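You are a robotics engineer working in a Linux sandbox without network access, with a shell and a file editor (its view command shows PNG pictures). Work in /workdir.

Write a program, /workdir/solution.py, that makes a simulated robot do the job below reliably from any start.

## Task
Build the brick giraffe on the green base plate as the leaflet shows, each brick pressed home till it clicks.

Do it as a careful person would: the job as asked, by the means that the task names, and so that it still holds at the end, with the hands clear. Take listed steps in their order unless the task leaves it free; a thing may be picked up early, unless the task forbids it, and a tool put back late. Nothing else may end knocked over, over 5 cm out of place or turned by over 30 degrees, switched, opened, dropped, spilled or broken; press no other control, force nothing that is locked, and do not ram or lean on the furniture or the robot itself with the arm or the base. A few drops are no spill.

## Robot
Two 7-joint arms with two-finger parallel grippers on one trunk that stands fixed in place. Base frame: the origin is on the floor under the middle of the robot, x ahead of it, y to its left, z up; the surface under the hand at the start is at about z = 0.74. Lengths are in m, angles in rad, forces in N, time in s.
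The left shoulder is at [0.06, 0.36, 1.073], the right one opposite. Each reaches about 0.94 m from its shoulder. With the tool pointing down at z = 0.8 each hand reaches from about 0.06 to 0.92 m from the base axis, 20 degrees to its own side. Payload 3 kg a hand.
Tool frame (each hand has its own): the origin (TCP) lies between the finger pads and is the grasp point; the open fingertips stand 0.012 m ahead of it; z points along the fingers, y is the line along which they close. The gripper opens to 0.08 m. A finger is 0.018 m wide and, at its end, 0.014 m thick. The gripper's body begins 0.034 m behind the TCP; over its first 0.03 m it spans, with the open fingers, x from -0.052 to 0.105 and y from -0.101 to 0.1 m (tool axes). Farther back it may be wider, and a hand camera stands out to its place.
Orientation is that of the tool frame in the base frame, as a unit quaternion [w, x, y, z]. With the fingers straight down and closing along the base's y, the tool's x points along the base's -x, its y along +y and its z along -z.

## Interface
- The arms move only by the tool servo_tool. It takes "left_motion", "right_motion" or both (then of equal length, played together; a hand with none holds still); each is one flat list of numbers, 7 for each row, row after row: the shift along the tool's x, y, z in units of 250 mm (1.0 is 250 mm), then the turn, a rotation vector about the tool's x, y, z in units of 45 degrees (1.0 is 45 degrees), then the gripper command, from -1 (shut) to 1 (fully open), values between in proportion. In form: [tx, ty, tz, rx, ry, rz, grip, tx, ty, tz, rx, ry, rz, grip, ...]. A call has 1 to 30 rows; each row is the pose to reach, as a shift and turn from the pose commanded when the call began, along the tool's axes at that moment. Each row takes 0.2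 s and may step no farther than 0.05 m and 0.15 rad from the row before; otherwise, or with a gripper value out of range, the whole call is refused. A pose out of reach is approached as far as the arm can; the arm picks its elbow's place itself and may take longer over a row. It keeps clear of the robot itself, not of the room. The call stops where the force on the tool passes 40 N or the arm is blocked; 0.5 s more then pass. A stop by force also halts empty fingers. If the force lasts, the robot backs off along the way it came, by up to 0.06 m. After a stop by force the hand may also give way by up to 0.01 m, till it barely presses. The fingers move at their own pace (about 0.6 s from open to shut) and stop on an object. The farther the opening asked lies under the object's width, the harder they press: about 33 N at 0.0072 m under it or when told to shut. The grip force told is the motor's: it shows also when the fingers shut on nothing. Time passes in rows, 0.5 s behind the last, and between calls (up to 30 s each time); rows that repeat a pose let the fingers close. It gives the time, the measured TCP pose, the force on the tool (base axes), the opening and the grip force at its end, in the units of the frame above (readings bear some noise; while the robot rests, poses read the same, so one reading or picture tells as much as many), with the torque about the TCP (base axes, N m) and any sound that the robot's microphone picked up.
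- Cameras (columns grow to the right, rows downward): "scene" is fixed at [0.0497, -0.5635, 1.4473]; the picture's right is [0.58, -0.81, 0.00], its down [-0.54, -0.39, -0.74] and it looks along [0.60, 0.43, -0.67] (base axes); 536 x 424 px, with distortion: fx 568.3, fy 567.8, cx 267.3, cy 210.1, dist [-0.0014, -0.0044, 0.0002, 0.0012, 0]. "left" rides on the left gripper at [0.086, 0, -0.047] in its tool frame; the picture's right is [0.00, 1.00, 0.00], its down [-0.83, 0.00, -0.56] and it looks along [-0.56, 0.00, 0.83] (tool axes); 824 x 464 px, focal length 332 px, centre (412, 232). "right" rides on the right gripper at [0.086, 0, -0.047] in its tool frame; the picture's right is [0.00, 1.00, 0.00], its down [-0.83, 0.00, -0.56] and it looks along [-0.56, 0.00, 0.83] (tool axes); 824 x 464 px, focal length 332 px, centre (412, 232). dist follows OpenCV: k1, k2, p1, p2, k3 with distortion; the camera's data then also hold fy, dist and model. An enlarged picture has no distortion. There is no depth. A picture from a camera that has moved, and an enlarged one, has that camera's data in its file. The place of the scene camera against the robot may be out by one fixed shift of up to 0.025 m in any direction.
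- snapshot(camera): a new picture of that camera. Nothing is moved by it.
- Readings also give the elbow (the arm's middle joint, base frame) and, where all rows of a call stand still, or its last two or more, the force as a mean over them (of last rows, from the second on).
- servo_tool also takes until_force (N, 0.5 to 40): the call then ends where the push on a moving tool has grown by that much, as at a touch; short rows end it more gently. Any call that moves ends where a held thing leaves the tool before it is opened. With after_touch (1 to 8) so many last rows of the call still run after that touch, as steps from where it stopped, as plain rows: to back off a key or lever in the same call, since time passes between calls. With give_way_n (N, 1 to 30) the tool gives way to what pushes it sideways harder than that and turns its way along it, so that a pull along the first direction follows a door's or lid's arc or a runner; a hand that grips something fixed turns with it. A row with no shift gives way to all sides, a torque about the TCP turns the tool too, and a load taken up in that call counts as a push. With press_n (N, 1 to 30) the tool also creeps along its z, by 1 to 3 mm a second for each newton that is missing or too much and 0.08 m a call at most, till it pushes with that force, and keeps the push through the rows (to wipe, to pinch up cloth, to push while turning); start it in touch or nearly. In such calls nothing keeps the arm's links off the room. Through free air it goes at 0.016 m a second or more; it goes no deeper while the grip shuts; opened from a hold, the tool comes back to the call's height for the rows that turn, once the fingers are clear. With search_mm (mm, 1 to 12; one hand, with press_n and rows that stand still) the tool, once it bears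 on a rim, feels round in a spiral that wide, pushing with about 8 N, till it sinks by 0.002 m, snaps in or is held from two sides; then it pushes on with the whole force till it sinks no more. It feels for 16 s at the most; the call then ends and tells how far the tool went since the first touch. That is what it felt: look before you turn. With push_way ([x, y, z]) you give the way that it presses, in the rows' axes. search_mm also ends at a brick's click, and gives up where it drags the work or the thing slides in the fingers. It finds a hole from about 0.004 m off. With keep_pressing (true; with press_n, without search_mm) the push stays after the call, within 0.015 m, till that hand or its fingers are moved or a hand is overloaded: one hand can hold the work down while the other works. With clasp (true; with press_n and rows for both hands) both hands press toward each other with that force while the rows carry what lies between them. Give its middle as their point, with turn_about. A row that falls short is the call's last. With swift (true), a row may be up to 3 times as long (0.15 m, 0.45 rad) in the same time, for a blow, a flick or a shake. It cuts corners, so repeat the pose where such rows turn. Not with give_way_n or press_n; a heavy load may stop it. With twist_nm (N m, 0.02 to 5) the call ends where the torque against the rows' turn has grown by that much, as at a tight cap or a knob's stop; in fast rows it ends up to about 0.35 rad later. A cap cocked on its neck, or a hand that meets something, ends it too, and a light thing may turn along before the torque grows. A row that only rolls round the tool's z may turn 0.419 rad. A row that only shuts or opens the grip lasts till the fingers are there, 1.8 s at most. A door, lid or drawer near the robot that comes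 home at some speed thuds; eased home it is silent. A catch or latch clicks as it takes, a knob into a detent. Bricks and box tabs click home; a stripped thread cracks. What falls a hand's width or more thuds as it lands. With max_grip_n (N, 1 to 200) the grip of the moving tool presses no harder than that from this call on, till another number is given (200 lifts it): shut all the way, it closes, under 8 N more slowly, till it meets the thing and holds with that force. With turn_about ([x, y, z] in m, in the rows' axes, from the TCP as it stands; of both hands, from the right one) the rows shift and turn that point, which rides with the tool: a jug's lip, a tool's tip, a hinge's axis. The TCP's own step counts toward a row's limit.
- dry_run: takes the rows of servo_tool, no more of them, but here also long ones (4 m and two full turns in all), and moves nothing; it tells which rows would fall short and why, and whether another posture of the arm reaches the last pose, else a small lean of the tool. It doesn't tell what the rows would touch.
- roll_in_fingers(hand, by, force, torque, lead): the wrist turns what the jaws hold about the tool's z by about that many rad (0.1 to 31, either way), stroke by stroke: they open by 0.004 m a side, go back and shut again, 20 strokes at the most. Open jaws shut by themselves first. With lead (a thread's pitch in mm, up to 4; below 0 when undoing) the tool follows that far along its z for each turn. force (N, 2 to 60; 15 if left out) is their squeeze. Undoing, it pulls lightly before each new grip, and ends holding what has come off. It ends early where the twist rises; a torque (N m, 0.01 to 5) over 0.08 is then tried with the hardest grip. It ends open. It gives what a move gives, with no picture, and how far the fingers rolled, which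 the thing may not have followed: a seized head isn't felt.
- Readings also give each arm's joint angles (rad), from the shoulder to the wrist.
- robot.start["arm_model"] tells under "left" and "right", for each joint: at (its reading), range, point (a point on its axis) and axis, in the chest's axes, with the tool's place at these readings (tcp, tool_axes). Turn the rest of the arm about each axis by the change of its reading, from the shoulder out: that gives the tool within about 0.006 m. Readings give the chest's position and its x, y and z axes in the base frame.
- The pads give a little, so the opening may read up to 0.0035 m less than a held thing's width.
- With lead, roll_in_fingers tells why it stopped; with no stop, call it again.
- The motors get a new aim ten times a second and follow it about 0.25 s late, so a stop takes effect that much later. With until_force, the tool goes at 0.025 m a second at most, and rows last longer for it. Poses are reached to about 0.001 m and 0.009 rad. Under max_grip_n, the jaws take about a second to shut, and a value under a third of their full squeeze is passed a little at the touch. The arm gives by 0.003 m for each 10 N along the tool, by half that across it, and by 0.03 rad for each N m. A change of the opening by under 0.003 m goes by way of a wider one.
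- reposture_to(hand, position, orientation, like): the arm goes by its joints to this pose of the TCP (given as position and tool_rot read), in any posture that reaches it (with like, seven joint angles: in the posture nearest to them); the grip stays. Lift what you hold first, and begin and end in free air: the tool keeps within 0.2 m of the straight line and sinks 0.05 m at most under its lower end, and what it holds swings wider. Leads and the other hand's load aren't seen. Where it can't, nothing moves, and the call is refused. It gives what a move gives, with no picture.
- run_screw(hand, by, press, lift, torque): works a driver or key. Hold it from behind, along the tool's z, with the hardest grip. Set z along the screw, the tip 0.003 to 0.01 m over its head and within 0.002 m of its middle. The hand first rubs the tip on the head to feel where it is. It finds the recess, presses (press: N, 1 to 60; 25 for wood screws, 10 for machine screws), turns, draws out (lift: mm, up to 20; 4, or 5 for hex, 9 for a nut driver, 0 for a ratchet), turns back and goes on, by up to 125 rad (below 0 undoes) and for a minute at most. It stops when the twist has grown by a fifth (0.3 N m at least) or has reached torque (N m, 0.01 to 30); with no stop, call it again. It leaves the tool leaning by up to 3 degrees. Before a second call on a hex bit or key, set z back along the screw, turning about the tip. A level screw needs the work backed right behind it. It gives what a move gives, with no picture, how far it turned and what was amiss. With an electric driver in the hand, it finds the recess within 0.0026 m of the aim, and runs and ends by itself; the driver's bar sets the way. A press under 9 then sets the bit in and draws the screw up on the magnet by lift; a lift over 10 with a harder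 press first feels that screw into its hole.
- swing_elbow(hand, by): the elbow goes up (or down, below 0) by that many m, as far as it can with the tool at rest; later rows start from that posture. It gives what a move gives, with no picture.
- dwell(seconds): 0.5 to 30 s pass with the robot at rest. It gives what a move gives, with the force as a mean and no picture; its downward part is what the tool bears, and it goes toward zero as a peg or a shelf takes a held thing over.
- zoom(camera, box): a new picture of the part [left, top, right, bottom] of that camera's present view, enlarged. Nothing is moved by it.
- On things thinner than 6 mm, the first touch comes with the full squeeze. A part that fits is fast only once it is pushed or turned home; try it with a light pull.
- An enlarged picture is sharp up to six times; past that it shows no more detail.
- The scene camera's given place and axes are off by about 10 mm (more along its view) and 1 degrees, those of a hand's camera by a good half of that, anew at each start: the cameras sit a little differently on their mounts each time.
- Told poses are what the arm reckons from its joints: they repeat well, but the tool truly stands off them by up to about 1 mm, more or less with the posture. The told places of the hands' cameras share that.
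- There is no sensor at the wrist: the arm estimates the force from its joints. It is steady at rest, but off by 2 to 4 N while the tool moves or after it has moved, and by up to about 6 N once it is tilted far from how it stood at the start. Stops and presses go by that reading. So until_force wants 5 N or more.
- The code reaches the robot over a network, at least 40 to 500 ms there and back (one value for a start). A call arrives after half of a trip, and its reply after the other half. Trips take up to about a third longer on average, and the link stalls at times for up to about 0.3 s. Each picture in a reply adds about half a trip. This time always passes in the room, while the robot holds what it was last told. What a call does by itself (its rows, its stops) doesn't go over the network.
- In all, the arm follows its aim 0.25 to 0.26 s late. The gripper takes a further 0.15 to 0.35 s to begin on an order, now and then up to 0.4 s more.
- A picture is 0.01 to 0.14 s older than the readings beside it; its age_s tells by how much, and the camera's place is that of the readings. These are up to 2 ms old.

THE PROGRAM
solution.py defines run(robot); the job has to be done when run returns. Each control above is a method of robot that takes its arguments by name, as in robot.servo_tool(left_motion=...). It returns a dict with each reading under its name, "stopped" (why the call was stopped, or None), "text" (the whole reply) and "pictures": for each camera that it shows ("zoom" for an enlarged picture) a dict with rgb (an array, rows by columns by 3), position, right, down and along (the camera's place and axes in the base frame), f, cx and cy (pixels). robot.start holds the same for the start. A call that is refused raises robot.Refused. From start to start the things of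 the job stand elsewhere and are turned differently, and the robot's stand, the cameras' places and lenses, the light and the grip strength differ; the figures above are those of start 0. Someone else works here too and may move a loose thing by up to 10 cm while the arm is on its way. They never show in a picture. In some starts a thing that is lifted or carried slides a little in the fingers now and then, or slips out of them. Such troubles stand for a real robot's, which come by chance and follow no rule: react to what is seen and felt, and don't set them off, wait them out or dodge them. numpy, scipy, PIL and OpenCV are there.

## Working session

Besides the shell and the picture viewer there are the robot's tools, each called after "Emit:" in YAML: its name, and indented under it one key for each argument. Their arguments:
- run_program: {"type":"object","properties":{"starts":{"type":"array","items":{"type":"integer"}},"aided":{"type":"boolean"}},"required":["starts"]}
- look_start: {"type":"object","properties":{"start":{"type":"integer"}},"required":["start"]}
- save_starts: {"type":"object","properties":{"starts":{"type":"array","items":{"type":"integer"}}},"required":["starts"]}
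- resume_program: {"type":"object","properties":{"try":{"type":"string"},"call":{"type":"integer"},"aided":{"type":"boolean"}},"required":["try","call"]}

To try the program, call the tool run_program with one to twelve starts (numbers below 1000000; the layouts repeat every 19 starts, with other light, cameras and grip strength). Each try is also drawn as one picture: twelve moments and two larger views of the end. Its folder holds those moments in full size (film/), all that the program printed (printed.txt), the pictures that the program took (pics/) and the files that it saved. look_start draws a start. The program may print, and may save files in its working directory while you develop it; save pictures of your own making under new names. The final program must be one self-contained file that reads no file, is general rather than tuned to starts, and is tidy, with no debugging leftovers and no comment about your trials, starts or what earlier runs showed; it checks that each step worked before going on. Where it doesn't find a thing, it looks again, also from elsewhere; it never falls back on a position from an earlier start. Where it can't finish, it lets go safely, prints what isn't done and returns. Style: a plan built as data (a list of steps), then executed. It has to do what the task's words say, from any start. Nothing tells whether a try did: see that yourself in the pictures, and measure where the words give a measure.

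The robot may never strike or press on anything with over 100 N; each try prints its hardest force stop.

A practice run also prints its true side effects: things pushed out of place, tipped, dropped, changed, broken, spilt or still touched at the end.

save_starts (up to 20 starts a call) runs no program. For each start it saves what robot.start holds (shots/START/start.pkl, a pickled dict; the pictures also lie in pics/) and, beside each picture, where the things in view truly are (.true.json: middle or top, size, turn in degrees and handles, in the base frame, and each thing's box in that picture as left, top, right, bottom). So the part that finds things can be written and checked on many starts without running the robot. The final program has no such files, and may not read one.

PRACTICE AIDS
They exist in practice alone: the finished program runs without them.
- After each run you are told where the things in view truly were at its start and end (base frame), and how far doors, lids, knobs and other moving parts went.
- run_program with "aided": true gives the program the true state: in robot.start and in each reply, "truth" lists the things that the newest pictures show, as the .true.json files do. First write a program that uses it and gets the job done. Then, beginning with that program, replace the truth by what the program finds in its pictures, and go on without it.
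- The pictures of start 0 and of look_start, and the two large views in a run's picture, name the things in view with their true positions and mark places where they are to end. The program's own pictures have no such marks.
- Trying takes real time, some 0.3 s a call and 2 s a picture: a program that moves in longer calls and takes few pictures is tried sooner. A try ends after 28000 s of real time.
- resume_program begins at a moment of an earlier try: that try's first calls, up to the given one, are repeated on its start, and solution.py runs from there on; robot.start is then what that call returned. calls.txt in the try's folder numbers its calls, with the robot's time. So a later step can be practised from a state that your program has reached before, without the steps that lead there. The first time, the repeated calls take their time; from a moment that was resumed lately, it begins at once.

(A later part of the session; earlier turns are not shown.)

Emit:
run_program:
  starts: [1,2,6,10,13,14,16,37]

```text
start 1: the program ran to its end; ended at 1132 s after 437 calls; force stops 0; side effects: none; picture: runs/016_start1/film.png
truly, at the start (base frame, m): green base plate middle [0.504, -0.147, 0.754], turned 176.0 degrees; black two-by-two brick middle [0.706, -0.339, 0.761], turned 84.0 degrees; black two-by-two brick middle [0.5, -0.459, 0.761], turned -165.0 degrees; light green two-by-two brick middle [0.642, -0.102, 0.761], turned -139.0 degrees; yellow two-by-two brick middle [0.69, -0.174, 0.761], turned 87.0 degrees; yellow two-by-two brick middle [0.576, -0.425, 0.761], turned 155.0 degrees; yellow two-by-two brick middle [0.766, 0.153, 0.752], turned -44.0 degrees; yellow two-by-two brick middle [0.522, -0.301, 0.761], turned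 82.0 degrees; yellow two-by-six brick middle [0.551, 0.065, 0.761], turned -120.0 degrees; yellow two-by-two sloped brick middle [0.541, 0.249, 0.761], turned -167.0 degrees; brown two-by-two brick middle [0.502, 0.378, 0.752], turned -95.0 degrees; yellow two-by-two brick middle [0.613, 0.175, 0.761], turned -16.0 degrees; yellow two-by-two sloped brick middle [0.471, 0.002, 0.761], turned 131.0 degrees; brown two-by-two brick middle [0.491, -0.41, 0.761], turned -91.0 degrees; yellow two-by-two brick middle [0.438, 0.368, 0.752], turned -120.0 degrees; brown two-by-two brick middle [0.7, 0.346, 0.752], turned -31.0 degrees
truly, at the end (base frame, m): green base plate middle [0.511, -0.139, 0.754], turned 176.0 degrees; black two-by-two brick middle [0.463, -0.136, 0.767], turned 86.0 degrees; black two-by-two brick middle [0.527, -0.14, 0.767], turned 86.0 degrees; light green two-by-two brick middle [0.573, -0.175, 0.767], turned 176.0 degrees; yellow two-by-two brick middle [0.527, -0.14, 0.786], turned 86.0 degrees; yellow two-by-two brick middle [0.527, -0.14, 0.806], turned 176.0 degrees; yellow two-by-two brick middle [0.525, -0.141, 0.921], turned -94.0 degrees; yellow two-by-two brick middle [0.463, -0.136, 0.805], turned 86.0 degrees; yellow two-by-six brick middle [0.495, -0.138, 0.825], turned 176.0 degrees; yellow two-by-two sloped brick middle [0.463, -0.136, 0.844], turned 176.0 degrees; brown two-by-two brick middle [0.526, -0.141, 0.902], turned -94.0 degrees; yellow two-by-two brick middle [0.527, -0.14, 0.844], turned -4.0 degrees; yellow two-by-two sloped brick middle [0.495, -0.138, 0.863], turned 176.0 degrees; brown two-by-two brick middle [0.495, -0.138, 0.844], turned -94.0 degrees; yellow two-by-two brick middle [0.526, -0.141, 0.883],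 turned 176.0 degrees; brown two-by-two brick middle [0.527, -0.14, 0.863], turned -94.0 degrees
  trouble: the brick is not where it was seen
20 of 20 bricks are built in
real 1871 sim 1132.0

start 2: the program ran to its end; ended at 1246 s after 515 calls; force stops 0; side effects: none; picture: runs/016_start2/film.png
truly, at the start (base frame, m): green base plate middle [0.607, -0.148, 0.754], turned 91.0 degrees; black two-by-two brick middle [0.557, -0.271, 0.761], turned 128.0 degrees; black two-by-two brick middle [0.729, -0.476, 0.761], turned 48.0 degrees; light green two-by-two brick middle [0.572, -0.338, 0.761], turned -163.0 degrees; yellow two-by-two brick middle [0.495, -0.44, 0.761], turned -33.0 degrees; yellow two-by-two brick middle [0.593, -0.487, 0.761], turned -175.0 degrees; yellow two-by-two brick middle [0.553, 0.155, 0.761], turned -155.0 degrees; yellow two-by-two brick middle [0.72, -0.258, 0.761], turned -70.0 degrees; yellow two-by-six brick middle [0.505, 0.308, 0.752], turned 52.0 degrees; yellow two-by-two sloped brick middle [0.648, 0.159, 0.761], turned -13.0 degrees; brown two-by-two brick middle [0.493, -0.244, 0.761], turned -56.0 degrees; yellow two-by-two brick middle [0.493, -0.075, 0.761], turned -40.0 degrees; yellow two-by-two sloped brick middle [0.722, -0.032, 0.761], turned -42.0 degrees; brown two-by-two brick middle [0.722, -0.331, 0.761], turned 133.0 degrees; yellow two-by-two brick middle [0.723, 0.226, 0.761], turned -77.0 degrees; brown two-by-two brick middle [0.643, 0.013, 0.761], turned -61.0 degrees
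truly, at the end (base frame, m): green base plate middle [0.612, -0.152, 0.754], turned 91.0 degrees; black two-by-two brick middle [0.611, -0.104, 0.767], turned 91.0 degrees; black two-by-two brick middle [0.612, -0.168, 0.767], turned 91.0 degrees; light green two-by-two brick middle [0.581, -0.216, 0.767], turned -179.0 degrees; yellow two-by-two brick middle [0.612, -0.168, 0.806], turned 1.0 degrees; yellow two-by-two brick middle [0.612, -0.168, 0.786], turned -179.0 degrees; yellow two-by-two brick middle [0.611, -0.167, 0.883], turned -180.0 degrees; yellow two-by-two brick middle [0.611, -0.104, 0.786], turned -89.0 degrees; yellow two-by-six brick middle [0.611, -0.136, 0.825], turned 91.0 degrees; yellow two-by-two sloped brick middle [0.611, -0.104, 0.844], turned 90.0 degrees; brown two-by-two brick middle [0.61, -0.167, 0.902], turned -90.0 degrees; yellow two-by-two brick middle [0.611, -0.104, 0.806], turned 1.0 degrees; yellow two-by-two sloped brick middle [0.611, -0.136, 0.863], turned 90.0 degrees; brown two-by-two brick middle [0.611, -0.168, 0.863], turned 91.0 degrees; yellow two-by-two brick middle [0.61, -0.167, 0.921], turned -90.0 degrees; brown two-by-two brick middle [0.611, -0.136, 0.844], turned 0.0 degrees
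20 of 20 bricks are built in
real 2117 sim 1245.4

start 6: the program ran to its end; ended at 1020 s after 411 calls; force stops 0; side effects: none; picture: runs/016_start6/film.png
truly, at the start (base frame, m): green base plate middle [0.485, -0.111, 0.754], turned 5.0 degrees; black two-by-two brick middle [0.638, -0.201, 0.761], turned 149.0 degrees; black two-by-two brick middle [0.406, -0.395, 0.761], turned -46.0 degrees; light green two-by-two brick middle [0.627, -0.143, 0.761], turned 168.0 degrees; yellow two-by-two brick middle [0.555, -0.399, 0.761], turned -50.0 degrees; yellow two-by-two brick middle [0.615, -0.064, 0.761], turned 131.0 degrees; yellow two-by-two brick middle [0.429, 0.308, 0.761], turned 98.0 degrees; yellow two-by-two brick middle [0.52, -0.335, 0.761], turned -84.0 degrees; yellow two-by-six brick middle [0.641, 0.049, 0.761], turned -72.0 degrees; yellow two-by-two sloped brick middle [0.458, 0.423, 0.752], turned 10.0 degrees; brown two-by-two brick middle [0.467, 0.107, 0.761], turned 3.0 degrees; yellow two-by-two brick middle [0.476, 0.203, 0.761], turned -47.0 degrees; yellow two-by-two sloped brick middle [0.643, 0.312, 0.761], turned 31.0 degrees; brown two-by-two brick middle [0.456, -0.347, 0.761], turned 63.0 degrees; yellow two-by-two brick middle [0.627, 0.251, 0.761], turned 160.0 degrees; brown two-by-two brick middle [0.653, 0.184, 0.761], turned 4.0 degrees
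truly, at the end (base frame, m): green base plate middle [0.49, -0.106, 0.754], turned 5.0 degrees; black two-by-two brick middle [0.442, -0.11, 0.767], turned -175.0 degrees; black two-by-two brick middle [0.506, -0.105, 0.767], turned -85.0 degrees; light green two-by-two brick middle [0.557, -0.132, 0.767], turned -175.0 degrees; yellow two-by-two brick middle [0.442, -0.11, 0.805], turned -85.0 degrees; yellow two-by-two brick middle [0.442, -0.11, 0.786], turned 95.0 degrees; yellow two-by-two brick middle [0.505, -0.105, 0.921], turned 95.0 degrees; yellow two-by-two brick middle [0.506, -0.105, 0.786], turned -85.0 degrees; yellow two-by-six brick middle [0.474, -0.108, 0.825], turned -175.0 degrees; yellow two-by-two sloped brick middle [0.474, -0.108, 0.863], turned -175.0 degrees; brown two-by-two brick middle [0.474, -0.108, 0.844], turned 95.0 degrees; yellow two-by-two brick middle [0.505, -0.105, 0.882], turned -85.0 degrees; yellow two-by-two sloped brick middle [0.442, -0.111, 0.844], turned -175.0 degrees; brown two-by-two brick middle [0.506, -0.105, 0.863], turned 95.0 degrees; yellow two-by-two brick middle [0.506, -0.105, 0.844], turned -175.0 degrees; brown two-by-two brick middle [0.505, -0.105, 0.902], turned 5.0 degrees
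  trouble: the fingers met something on the way down
20 of 20 bricks are built in
real 1830 sim 1019.8

start 10: the program ran to its end; ended at 992 s after 390 calls; force stops 0; side effects: none; picture: runs/016_start10/film.png
truly, at the start (base frame, m): green base plate middle [0.417, -0.102, 0.754], turned 68.0 degrees; black two-by-two brick middle [0.528, -0.071, 0.761], turned -27.0 degrees; black two-by-two brick middle [0.578, -0.302, 0.761], turned 31.0 degrees; light green two-by-two brick middle [0.349, -0.407, 0.761], turned 96.0 degrees; yellow two-by-two brick middle [0.556, -0.459, 0.761], turned 179.0 degrees; yellow two-by-two brick middle [0.49, -0.305, 0.761], turned 6.0 degrees; yellow two-by-two brick middle [0.357, 0.03, 0.761], turned 120.0 degrees; yellow two-by-two brick middle [0.542, -0.229, 0.761], turned -93.0 degrees; yellow two-by-six brick middle [0.352, 0.244, 0.761], turned -69.0 degrees; yellow two-by-two sloped brick middle [0.446, 0.079, 0.761], turned 170.0 degrees; brown two-by-two brick middle [0.653, 0.277, 0.752], turned 84.0 degrees; yellow two-by-two brick middle [0.522, 0.246, 0.761], turned 50.0 degrees; yellow two-by-two sloped brick middle [0.367, 0.095, 0.761], turned 51.0 degrees; brown two-by-two brick middle [0.41, -0.418, 0.761], turned -69.0 degrees; yellow two-by-two brick middle [0.581, 0.093, 0.761], turned 164.0 degrees; brown two-by-two brick middle [0.478, 0.025, 0.761], turned -71.0 degrees
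truly, at the end (base frame, m): green base plate middle [0.419, -0.095, 0.754], turned 69.0 degrees; black two-by-two brick middle [0.402, -0.139, 0.767], turned -21.0 degrees; black two-by-two brick middle [0.425, -0.08, 0.767], turned 69.0 degrees; light green two-by-two brick middle [0.473, -0.047, 0.767], turned -111.0 degrees; yellow two-by-two brick middle [0.427, -0.081, 0.883], turned 159.0 degrees; yellow two-by-two brick middle [0.426, -0.08, 0.806], turned -21.0 degrees; yellow two-by-two brick middle [0.426, -0.08, 0.786], turned 69.0 degrees; yellow two-by-two brick middle [0.402, -0.139, 0.806], turned -111.0 degrees; yellow two-by-six brick middle [0.414, -0.11, 0.825], turned -112.0 degrees; yellow two-by-two sloped brick middle [0.403, -0.14, 0.844], turned -112.0 degrees; brown two-by-two brick middle [0.426, -0.081, 0.863], turned 69.0 degrees; yellow two-by-two brick middle [0.427, -0.082, 0.921], turned 69.0 degrees; yellow two-by-two sloped brick middle [0.415, -0.11, 0.863], turned -111.0 degrees; brown two-by-two brick middle [0.427, -0.081, 0.902], turned -111.0 degrees; yellow two-by-two brick middle [0.426, -0.08, 0.844], turned 158.0 degrees; brown two-by-two brick middle [0.415, -0.11, 0.844], turned -112.0 degrees
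not done: 1 of the joints did not click home
20 of 20 bricks are built in
real 1646 sim 991.6

start 13: the program ran to its end; ended at 1633 s after 610 calls; force stops 0; side effects: none; picture: runs/016_start13/film.png
truly, at the start (base frame, m): green base plate middle [0.575, -0.077, 0.754], turned -162.0 degrees; black two-by-two brick middle [0.522, -0.359, 0.761], turned 2.0 degrees; black two-by-two brick middle [0.616, -0.208, 0.761], turned -121.0 degrees; light green two-by-two brick middle [0.458, -0.272, 0.761], turned 162.0 degrees; yellow two-by-two brick middle [0.56, -0.246, 0.761], turned -23.0 degrees; yellow two-by-two brick middle [0.447, -0.028, 0.761], turned -176.0 degrees; yellow two-by-two brick middle [0.392, 0.192, 0.761], turned 156.0 degrees; yellow two-by-two brick middle [0.389, -0.089, 0.761], turned 168.0 degrees; yellow two-by-six brick middle [0.594, 0.296, 0.761], turned -86.0 degrees; yellow two-by-two sloped brick middle [0.354, 0.375, 0.752], turned 47.0 degrees; brown two-by-two brick middle [0.449, 0.267, 0.761], turned -23.0 degrees; yellow two-by-two brick middle [0.494, 0.1, 0.761], turned -6.0 degrees; yellow two-by-two sloped brick middle [0.77, 0.246, 0.752], turned 60.0 degrees; brown two-by-two brick middle [0.341, -0.384, 0.752], turned 48.0 degrees; yellow two-by-two brick middle [0.549, 0.15, 0.761], turned -164.0 degrees; brown two-by-two brick middle [0.612, 0.146, 0.761], turned -20.0 degrees
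truly, at the end (base frame, m): green base plate middle [0.576, -0.082, 0.754], turned -161.0 degrees; black two-by-two brick middle [0.561, -0.087, 0.767], turned 19.0 degrees; black two-by-two brick middle [0.621, -0.066, 0.767], turned -161.0 degrees; light green two-by-two brick middle [0.505, -0.072, 0.767], turned -161.0 degrees; yellow two-by-two brick middle [0.561, -0.087, 0.786], turned 19.0 degrees; yellow two-by-two brick middle [0.621, -0.066, 0.786], turned -161.0 degrees; yellow two-by-two brick middle [0.56, -0.085, 0.883], turned -161.0 degrees; yellow two-by-two brick middle [0.561, -0.086, 0.806], turned -161.0 degrees; yellow two-by-six brick middle [0.591, -0.076, 0.825], turned -161.0 degrees; yellow two-by-two sloped brick middle [0.621, -0.065, 0.844], turned 19.0 degrees; brown two-by-two brick middle [0.56, -0.085, 0.863], turned 19.0 degrees; yellow two-by-two brick middle [0.621, -0.066, 0.806], turned 19.0 degrees; yellow two-by-two sloped brick middle [0.591, -0.075, 0.863], turned 19.0 degrees; brown two-by-two brick middle [0.56, -0.084, 0.902], turned 19.0 degrees; yellow two-by-two brick middle [0.56, -0.086, 0.844], turned -161.0 degrees; brown two-by-two brick middle [0.591, -0.076, 0.844], turned 109.0 degrees
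  trouble: something is in the way where the brick was to be laid
20 of 20 bricks are built in
real 2420 sim 1632.5

start 14: the program ran to its end; ended at 903 s after 393 calls; force stops 0; side effects: none; picture: runs/016_start14/film.png
truly, at the start (base frame, m): green base plate middle [0.527, -0.071, 0.754], turned -92.0 degrees; black two-by-two brick middle [0.74, -0.12, 0.761], turned 70.0 degrees; black two-by-two brick middle [0.657, -0.422, 0.761], turned -89.0 degrees; light green two-by-two brick middle [0.706, -0.413, 0.761], turned -70.0 degrees; yellow two-by-two brick middle [0.694, -0.261, 0.761], turned -134.0 degrees; yellow two-by-two brick middle [0.604, -0.275, 0.761], turned -161.0 degrees; yellow two-by-two brick middle [0.688, 0.029, 0.761], turned 92.0 degrees; yellow two-by-two brick middle [0.6, -0.41, 0.761], turned -174.0 degrees; yellow two-by-six brick middle [0.52, 0.388, 0.752], turned -164.0 degrees; yellow two-by-two sloped brick middle [0.517, 0.172, 0.761], turned -155.0 degrees; brown two-by-two brick middle [0.75, 0.434, 0.752], turned 50.0 degrees; yellow two-by-two brick middle [0.735, 0.248, 0.761], turned 33.0 degrees; yellow two-by-two sloped brick middle [0.618, 0.438, 0.752], turned 113.0 degrees; brown two-by-two brick middle [0.643, -0.331, 0.761], turned -62.0 degrees; yellow two-by-two brick middle [0.691, 0.108, 0.761], turned 127.0 degrees; brown two-by-two brick middle [0.611, 0.124, 0.761], turned -138.0 degrees
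truly, at the end (base frame, m): green base plate middle [0.531, -0.074, 0.754], turned -94.0 degrees; black two-by-two brick middle [0.534, -0.026, 0.767], turned 86.0 degrees; black two-by-two brick middle [0.53, -0.09, 0.767], turned -94.0 degrees; light green two-by-two brick middle [0.495, -0.136, 0.767], turned -94.0 degrees; yellow two-by-two brick middle [0.53, -0.09, 0.786], turned -94.0 degrees; yellow two-by-two brick middle [0.53, -0.089, 0.882], turned -4.0 degrees; yellow two-by-two brick middle [0.534, -0.026, 0.786], turned 86.0 degrees; yellow two-by-two brick middle [0.534, -0.026, 0.806], turned 176.0 degrees; yellow two-by-six brick middle [0.532, -0.058, 0.825], turned 86.0 degrees; yellow two-by-two sloped brick middle [0.532, -0.058, 0.863], turned 87.0 degrees; brown two-by-two brick middle [0.53, -0.089, 0.902], turned 86.0 degrees; yellow two-by-two brick middle [0.53, -0.089, 0.921], turned -3.0 degrees; yellow two-by-two sloped brick middle [0.534, -0.026, 0.844], turned 86.0 degrees; brown two-by-two brick middle [0.53, -0.09, 0.863], turned -94.0 degrees; yellow two-by-two brick middle [0.53, -0.09, 0.805], turned 86.0 degrees; brown two-by-two brick middle [0.532, -0.058, 0.844], turned -93.0 degrees
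20 of 20 bricks are built in
real 1532 sim 903.4

start 16: the program ran to its end; ended at 1177 s after 544 calls; force stops 0; side effects: none; picture: runs/016_start16/film.png
truly, at the start (base frame, m): green base plate middle [0.569, 0.134, 0.754], turned 3.0 degrees; black two-by-two brick middle [0.483, 0.024, 0.761], turned 175.0 degrees; black two-by-two brick middle [0.715, -0.238, 0.761], turned 62.0 degrees; light green two-by-two brick middle [0.485, -0.155, 0.761], turned 31.0 degrees; yellow two-by-two brick middle [0.669, -0.037, 0.761], turned 60.0 degrees; yellow two-by-two brick middle [0.564, -0.039, 0.761], turned 141.0 degrees; yellow two-by-two brick middle [0.623, 0.51, 0.752], turned -175.0 degrees; yellow two-by-two brick middle [0.452, -0.036, 0.761], turned -1.0 degrees; yellow two-by-six brick middle [0.529, 0.368, 0.761], turned -89.0 degrees; yellow two-by-two sloped brick middle [0.718, 0.212, 0.761], turned 4.0 degrees; brown two-by-two brick middle [0.717, 0.495, 0.752], turned -116.0 degrees; yellow two-by-two brick middle [0.607, 0.349, 0.761], turned 97.0 degrees; yellow two-by-two sloped brick middle [0.634, 0.421, 0.761], turned 113.0 degrees; brown two-by-two brick middle [0.691, -0.154, 0.761], turned 88.0 degrees; yellow two-by-two brick middle [0.693, 0.049, 0.761], turned -168.0 degrees; brown two-by-two brick middle [0.471, 0.275, 0.761], turned 95.0 degrees
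truly, at the end (base frame, m): green base plate middle [0.575, 0.137, 0.754], turned 4.0 degrees; black two-by-two brick middle [0.527, 0.134, 0.767], turned -176.0 degrees; black two-by-two brick middle [0.591, 0.139, 0.767], turned 94.0 degrees; light green two-by-two brick middle [0.641, 0.11, 0.767], turned -176.0 degrees; yellow two-by-two brick middle [0.591, 0.138, 0.806], turned 94.0 degrees; yellow two-by-two brick middle [0.591, 0.138, 0.786], turned -176.0 degrees; yellow two-by-two brick middle [0.589, 0.136, 0.921], turned -176.0 degrees; yellow two-by-two brick middle [0.527, 0.133, 0.806], turned 4.0 degrees; yellow two-by-six brick middle [0.559, 0.135, 0.825], turned -176.0 degrees; yellow two-by-two sloped brick middle [0.559, 0.135, 0.863], turned -176.0 degrees; brown two-by-two brick middle [0.59, 0.137, 0.863], turned -86.0 degrees; yellow two-by-two brick middle [0.591, 0.138, 0.844], turned 94.0 degrees; yellow two-by-two sloped brick middle [0.527, 0.133, 0.844], turned -176.0 degrees; brown two-by-two brick middle [0.59, 0.137, 0.902], turned 94.0 degrees; yellow two-by-two brick middle [0.527, 0.134, 0.786], turned -176.0 degrees; brown two-by-two brick middle [0.559, 0.135, 0.844], turned -176.0 degrees
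20 of 20 bricks are built in
real 2199 sim 1176.8

start 37: the program ran to its end; ended at 2210 s after 680 calls; force stops 2, the hardest at 58 N; side effects: none; picture: runs/016_start37/film.png
truly, at the start (base frame, m): green base plate middle [0.691, -0.144, 0.754], turned -177.0 degrees; black two-by-two brick middle [0.531, 0.022, 0.761], turned -147.0 degrees; black two-by-two brick middle [0.489, -0.199, 0.761], turned -170.0 degrees; light green two-by-two brick middle [0.729, -0.443, 0.761], turned 154.0 degrees; yellow two-by-two brick middle [0.559, -0.461, 0.761], turned 3.0 degrees; yellow two-by-two brick middle [0.609, -0.313, 0.761], turned -15.0 degrees; yellow two-by-two brick middle [0.671, 0.048, 0.761], turned 59.0 degrees; yellow two-by-two brick middle [0.617, -0.053, 0.761], turned -164.0 degrees; yellow two-by-six brick middle [0.561, 0.392, 0.752], turned -169.0 degrees; yellow two-by-two sloped brick middle [0.576, 0.261, 0.761], turned 100.0 degrees; brown two-by-two brick middle [0.693, 0.205, 0.761], turned 76.0 degrees; yellow two-by-two brick middle [0.66, 0.27, 0.761], turned 81.0 degrees; yellow two-by-two sloped brick middle [0.591, 0.141, 0.761], turned 28.0 degrees; brown two-by-two brick middle [0.519, -0.14, 0.761], turned 83.0 degrees; yellow two-by-two brick middle [0.58, 0.333, 0.752], turned 145.0 degrees; brown two-by-two brick middle [0.714, 0.12, 0.761], turned 55.0 degrees
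truly, at the end (base frame, m): green base plate middle [0.681, -0.214, 0.754], turned -169.0 degrees; black two-by-two brick middle [0.703, -0.24, 0.777], turned -171.0 degrees; black two-by-two brick middle [0.64, -0.25, 0.777], turned -171.0 degrees; light green two-by-two brick middle [0.75, -0.233, 0.767], turned 11.0 degrees; yellow two-by-two brick middle [0.709, -0.277, 0.773], turned 9.0 degrees; yellow two-by-two brick middle [0.706, -0.258, 0.775], turned 9.0 degrees; yellow two-by-two brick middle [0.646, -0.287, 0.773], turned -80.0 degrees; yellow two-by-two brick middle [0.643, -0.268, 0.775], turned -171.0 degrees; yellow two-by-six brick middle [0.68, -0.301, 0.772], turned 9.0 degrees; yellow two-by-two sloped brick middle [0.686, -0.339, 0.768], turned -171.0 degrees; brown two-by-two brick middle [0.718, -0.334, 0.768], turned -171.0 degrees; yellow two-by-two brick middle [0.72, -0.356, 0.767], turned -79.0 degrees; yellow two-by-two sloped brick middle [0.652, -0.325, 0.77], turned -171.0 degrees; brown two-by-two brick middle [0.683, -0.32, 0.77], turned -80.0 degrees; yellow two-by-two brick middle [0.72, -0.395, 0.766], turned 104.0 degrees; brown two-by-two brick middle [0.72, -0.375, 0.766], turned -179.0 degrees
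  trouble: the model is not where it was
  trouble: the model is not where it was
  trouble: the model is not where it was
  trouble: the model is not where it was
  trouble: the model is not where it was
se))
    ~~~~~~~~~~~^^^^^^^^^^^^^^^^^^^^^^^^^^^^^^^^^^^^^^^^
  File "solution.py", line 1503, in travel
    self.follow_route(hand, goal)
    ~~~~~~~~~~~~~~~~~^^^^^^^^^^^^
  File "solution.py", line 1513, in follow_route
    reply = hand.move(*self.scene.route(hand, goal, corners))
  File "solution.py", line 888, in move
    reply = self.play(poses[k:k + 30], **options)
  File "solution.py", line 1877, in play
    r=_play(self,poses,**o)
  File "solution.py", line 825, in play
    return self.call(self.robot.servo_tool, **{f"{self.side}_motion": [float(v) for v in rows]}, **options)
           ~~~~~~~~~^^^^^^^^^^^^^^^^^^^^^^^^^^^^^^^^^^^^^^^^^^^^^^^^^^^^^^^^^^^^^^^^^^^^^^^^^^^^^^^^^^^^^^^
  File "solution.py", line 1927, in call
    if self.readings['time']>2200: raise RuntimeError('time guard')
                                   ^^^^^^^^^^^^^^^^^^^^^^^^^^^^^^^^
RuntimeError: time guard

real 3302 sim 2209.6
```

```bash
cd /workdir; grep -e FAKE -e stayed_behind -e "> caught" -e pop -e PRINT -e "passed its" runs/016_start37/trace.txt | sed 's/  */ /g' | cut -c1-170 | tail -24; echo; grep -e FAKE -e stayed_behind -e "> caught" -e pop -e PRINT -e "loose [1-9]" runs/016_start10/trace.txt | sed 's/  */ /g' | cut -c1-170 | tail -18; echo; grep -h -e stayed_behind -e "> caught" -e FAKE runs/016_start*/trace.txt | sed 's/  */ /g' | awk '/FAKE/{f=1} /stayed/{s=s" "$5" ("$8$9$10")"} /caught/{if(!f) print "real",$NF,s; else if($NF!="True") print "fake",$NF,s; f=0;s=""}'
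```

```text
 854.0 -> caught True
 1008.8 locate stayed_behind sup 0.62 seen 2.44 [ 1.2 -0.5 0.8] r[0. 0. 0.3]
 1008.8 locate stayed_behind sup 0.29 seen 2.24 [-0.8 -0.3 -0.8] r[-0.2 -0.5 -0.5]
 1008.8 -> caught False
 1072.0 FAKE miss
 1075.2 locate stayed_behind sup 0.26 seen 2.42 [4.1 1.6 4.6] r[ 0. -0. 0.4]
 1075.2 locate stayed_behind sup 0.69 seen 2.23 [0.8 1.2 0.3] r[ 0.4 -0.2 0.8]
 1086.6 -> caught True
 1162.3 FAKE miss
 1163.9 play r 5 [ 702.2 -155.5 992.1] h1.3 tilt0.5 err [-0.7 -0.3 -6.3] F [ 1.6 1.9 -4. ] op 0.0146 g 42.1 HEARD pop
 1165.1 locate stayed_behind sup 0.22 seen 3.28 [ 7.7 -2.2 1.9] r[ 0. -0. 0.7]
 1165.1 locate stayed_behind sup 0.64 seen 3.13 [ 4.3 -3.3 -0.5] r[-0.9 -0.7 0.3]
 1175.4 play r 10 {'until_force': 6} [ 703.8 -155.5 988.1] h1.3 tilt0.8 err [ 0.9 -0.3 4.7] F [ 0.7 2.6 -1.1] op 0.0146 g 42.1 STOP stopped in row 10 (right hand): the fo
 1177.6 -> caught False
 1180.3 play r 2 [ 703.2 -154.9 1024.6] h1.3 tilt1.6 err [-0.2 0.4 0. ] F [-0.2 1.7 -2.5] op 0.0146 g 41.9 HEARD pop
 1180.3 PRINT trouble: the model is not where it was
 1182.8 play r 13 [ 684.9 -280.2 983.3] h24.3 tilt4.3 err [ 38.3 143.7 196.4] F [ 1.7 1.8 -0.7] op 0.0149 g 42.7 STOP stopped in row 5 (right hand): the force on the tool
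 1184.0 play r 10 [ 686.4 -295.8 977.7] h32.2 tilt4.2 err [ 40.5 127.7 190.8] F [0.2 3.1 3.9] op 0.0149 g 42.1 STOP stopped in row 3 (right hand): the force on the tool p
 1186.4 play r 4 [ 685.7 -294.1 1021.4] h32.2 tilt4.1 err [-0.7 1.7 -1.3] F [-1.3 1.9 -1.2] op 0.0278 g 0.0 HEARD pop, click, thud
 1355.2 PRINT trouble: the model is not where it was
 1407.5 PRINT trouble: the model is not where it was
 1465.3 PRINT trouble: the model is not where it was
 1820.9 PRINT trouble: the model is not where it was
 2209.6 PRINT se))

 715.9 -> caught True
 815.8 FAKE miss
 819.1 locate stayed_behind sup 0.34 seen 2.76 [ 2. -2. 5.2] r[-0. -0. -0.1]
 819.1 locate stayed_behind sup 0.79 seen 2.67 [-0. -0.4 0.4] r[ 0. 0.1 -0. ]
 831.2 -> caught True
 899.9 FAKE miss
 903.1 locate stayed_behind sup 0.61 seen 4.09 [ 0.5 -1.5 8.8] r[-0. -0. -0.1]
 903.1 locate stayed_behind sup 0.74 seen 4.06 [ 1.6 -2.7 -0.9] r[-0.6 -0.4 0.1]
 916.0 -> caught True
 941.7 FAKE miss
 943.5 play l 5 [419.1 -88.7 993.1] h-21.8 tilt0.7 err [-0.2 -0.3 -4.8] F [ 1.2 -0.1 -2. ] op 0.0148 g 38.8 HEARD pop
 944.9 locate stayed_behind sup 0.27 seen 4.30 [ 4.3 4.3 -0.8] r[-0. -0. 0.2]
 944.9 locate stayed_behind sup 0.63 seen 4.38 [ 5.1 5.4 -0.8] r[ 1.1 -0.6 0.3]
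 958.4 play l 8 {'press_n': 16} [418.9 -87.7 985.4] h-21.8 tilt1.1 err [-0.5 0. -1. ] F [-1.6 0.2 14.6] op 0.0148 g 38.5 HEARD pop
 958.4 -> caught True
 988.2 -> press_home loose 1
 991.6 PRINT not done: 1 of the joints did not click home
 991.6 PRINT 20 of 20 bricks are built in

real False  0.84 ([0.3-0.3) 0.16 ([-12.73.3-0.2])
real False  0.77 ([0.2-0.2) 0.28 ([-1.9-0.5-1.5])
real False  0.83 ([-0.70.90.1]) 0.10 ([5.1-4.)
real True  0.22 ([4.66.) 0.85 ([-0.51.0.7])
real False  0.64 ([-0.2-1.90.5]) 0.38 ([0.1-3.2)
real False  0.87 ([0.9-1.) 0.08 ([-10.5-9.60.3])
real False  0.87 ([0.60.1) 0.10 ([2.-7.9)
real False  0.84 ([-0.2-0.0.1]) 0.09 ([3.7-8.2)
real False  0.83 ([-2.6-0.30.1]) 0.11 ([6.92.90.6])
real False  0.83 ([-4.10.6-0.) 0.08 ([4.9-2.1)
real False  0.83 ([-2.4-0.4-0.1]) 0.11 ([4.2-2.2)
real False  0.82 ([0.1-1.4) 0.13 ([7.4-3.5)
real False  0.83 ([1.80.1) 0.15 ([8.7-1.9)
real False  0.82 ([4.5-0.2) 0.09 ([0.8-5.3)
real False  0.67 ([2.1-0.1) 0.34 ([5.70.)
real False  0.66 ([0.5-0.3) 0.36 ([3.5-0.1)
real False  0.66 ([0.2-0.1) 0.36 ([3.4-0.9)
real False  0.66 ([0.8-0.1) 0.34 ([3.0.5)
real False  0.66 ([1.3-0.1) 0.35 ([3.0.4)
real False  0.63 ([1.-0.3) 0.34 ([4.2-1.8)
real False  0.61 ([1.3-0.4) 0.35 ([2.91.1)
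real False  0.63 ([1.2-0.4) 0.36 ([4.0.2)
real False  0.61 ([1.20.1) 0.37 ([2.91.2)
real False  0.64 ([1.2-0.3) 0.38 ([4.7-0.)
real False  0.76 ([0.10.20.1]) 0.12 ([2.3-11.2)
fake False  0.61 ([-0.41.1-1.1]) 0.38 ([4.22.1)
fake False  0.60 ([0.2.2) 0.28 ([3.12.10.6])
fake False  0.60 ([-0.42.4-0.9]) 0.34 ([4.3.0.6])
real False  0.63 ([1.4-0.4) 0.35 ([1.53.7)
real False  0.63 ([0.9-0.6) 0.42 ([-0.62.7-4.5])
real False  0.62 ([0.8-0.1) 0.38 ([-0.34.5-3.4])
fake False  0.63 ([0.8-0.4) 0.36 ([0.53.5)
fake False  0.63 ([0.80.3) 0.38 ([-0.13.5-4.5])
real False  0.68 ([0.3-0.1) 0.08 ([-3.3-9.0.2])
real False  0.67 ([-2.7-0.7-0.2]) 0.17 ([-7.2-0.6-1.9])
real False  0.62 ([1.2-0.5) 0.29 ([-0.8-0.3-0.8])
fake False  0.22 ([7.7-2.2) 0.64 ([4.3-3.3)
real False  0.84 ([-0.3-0.6-0.3]) 0.16 ([-9.62.7-1.1])
```

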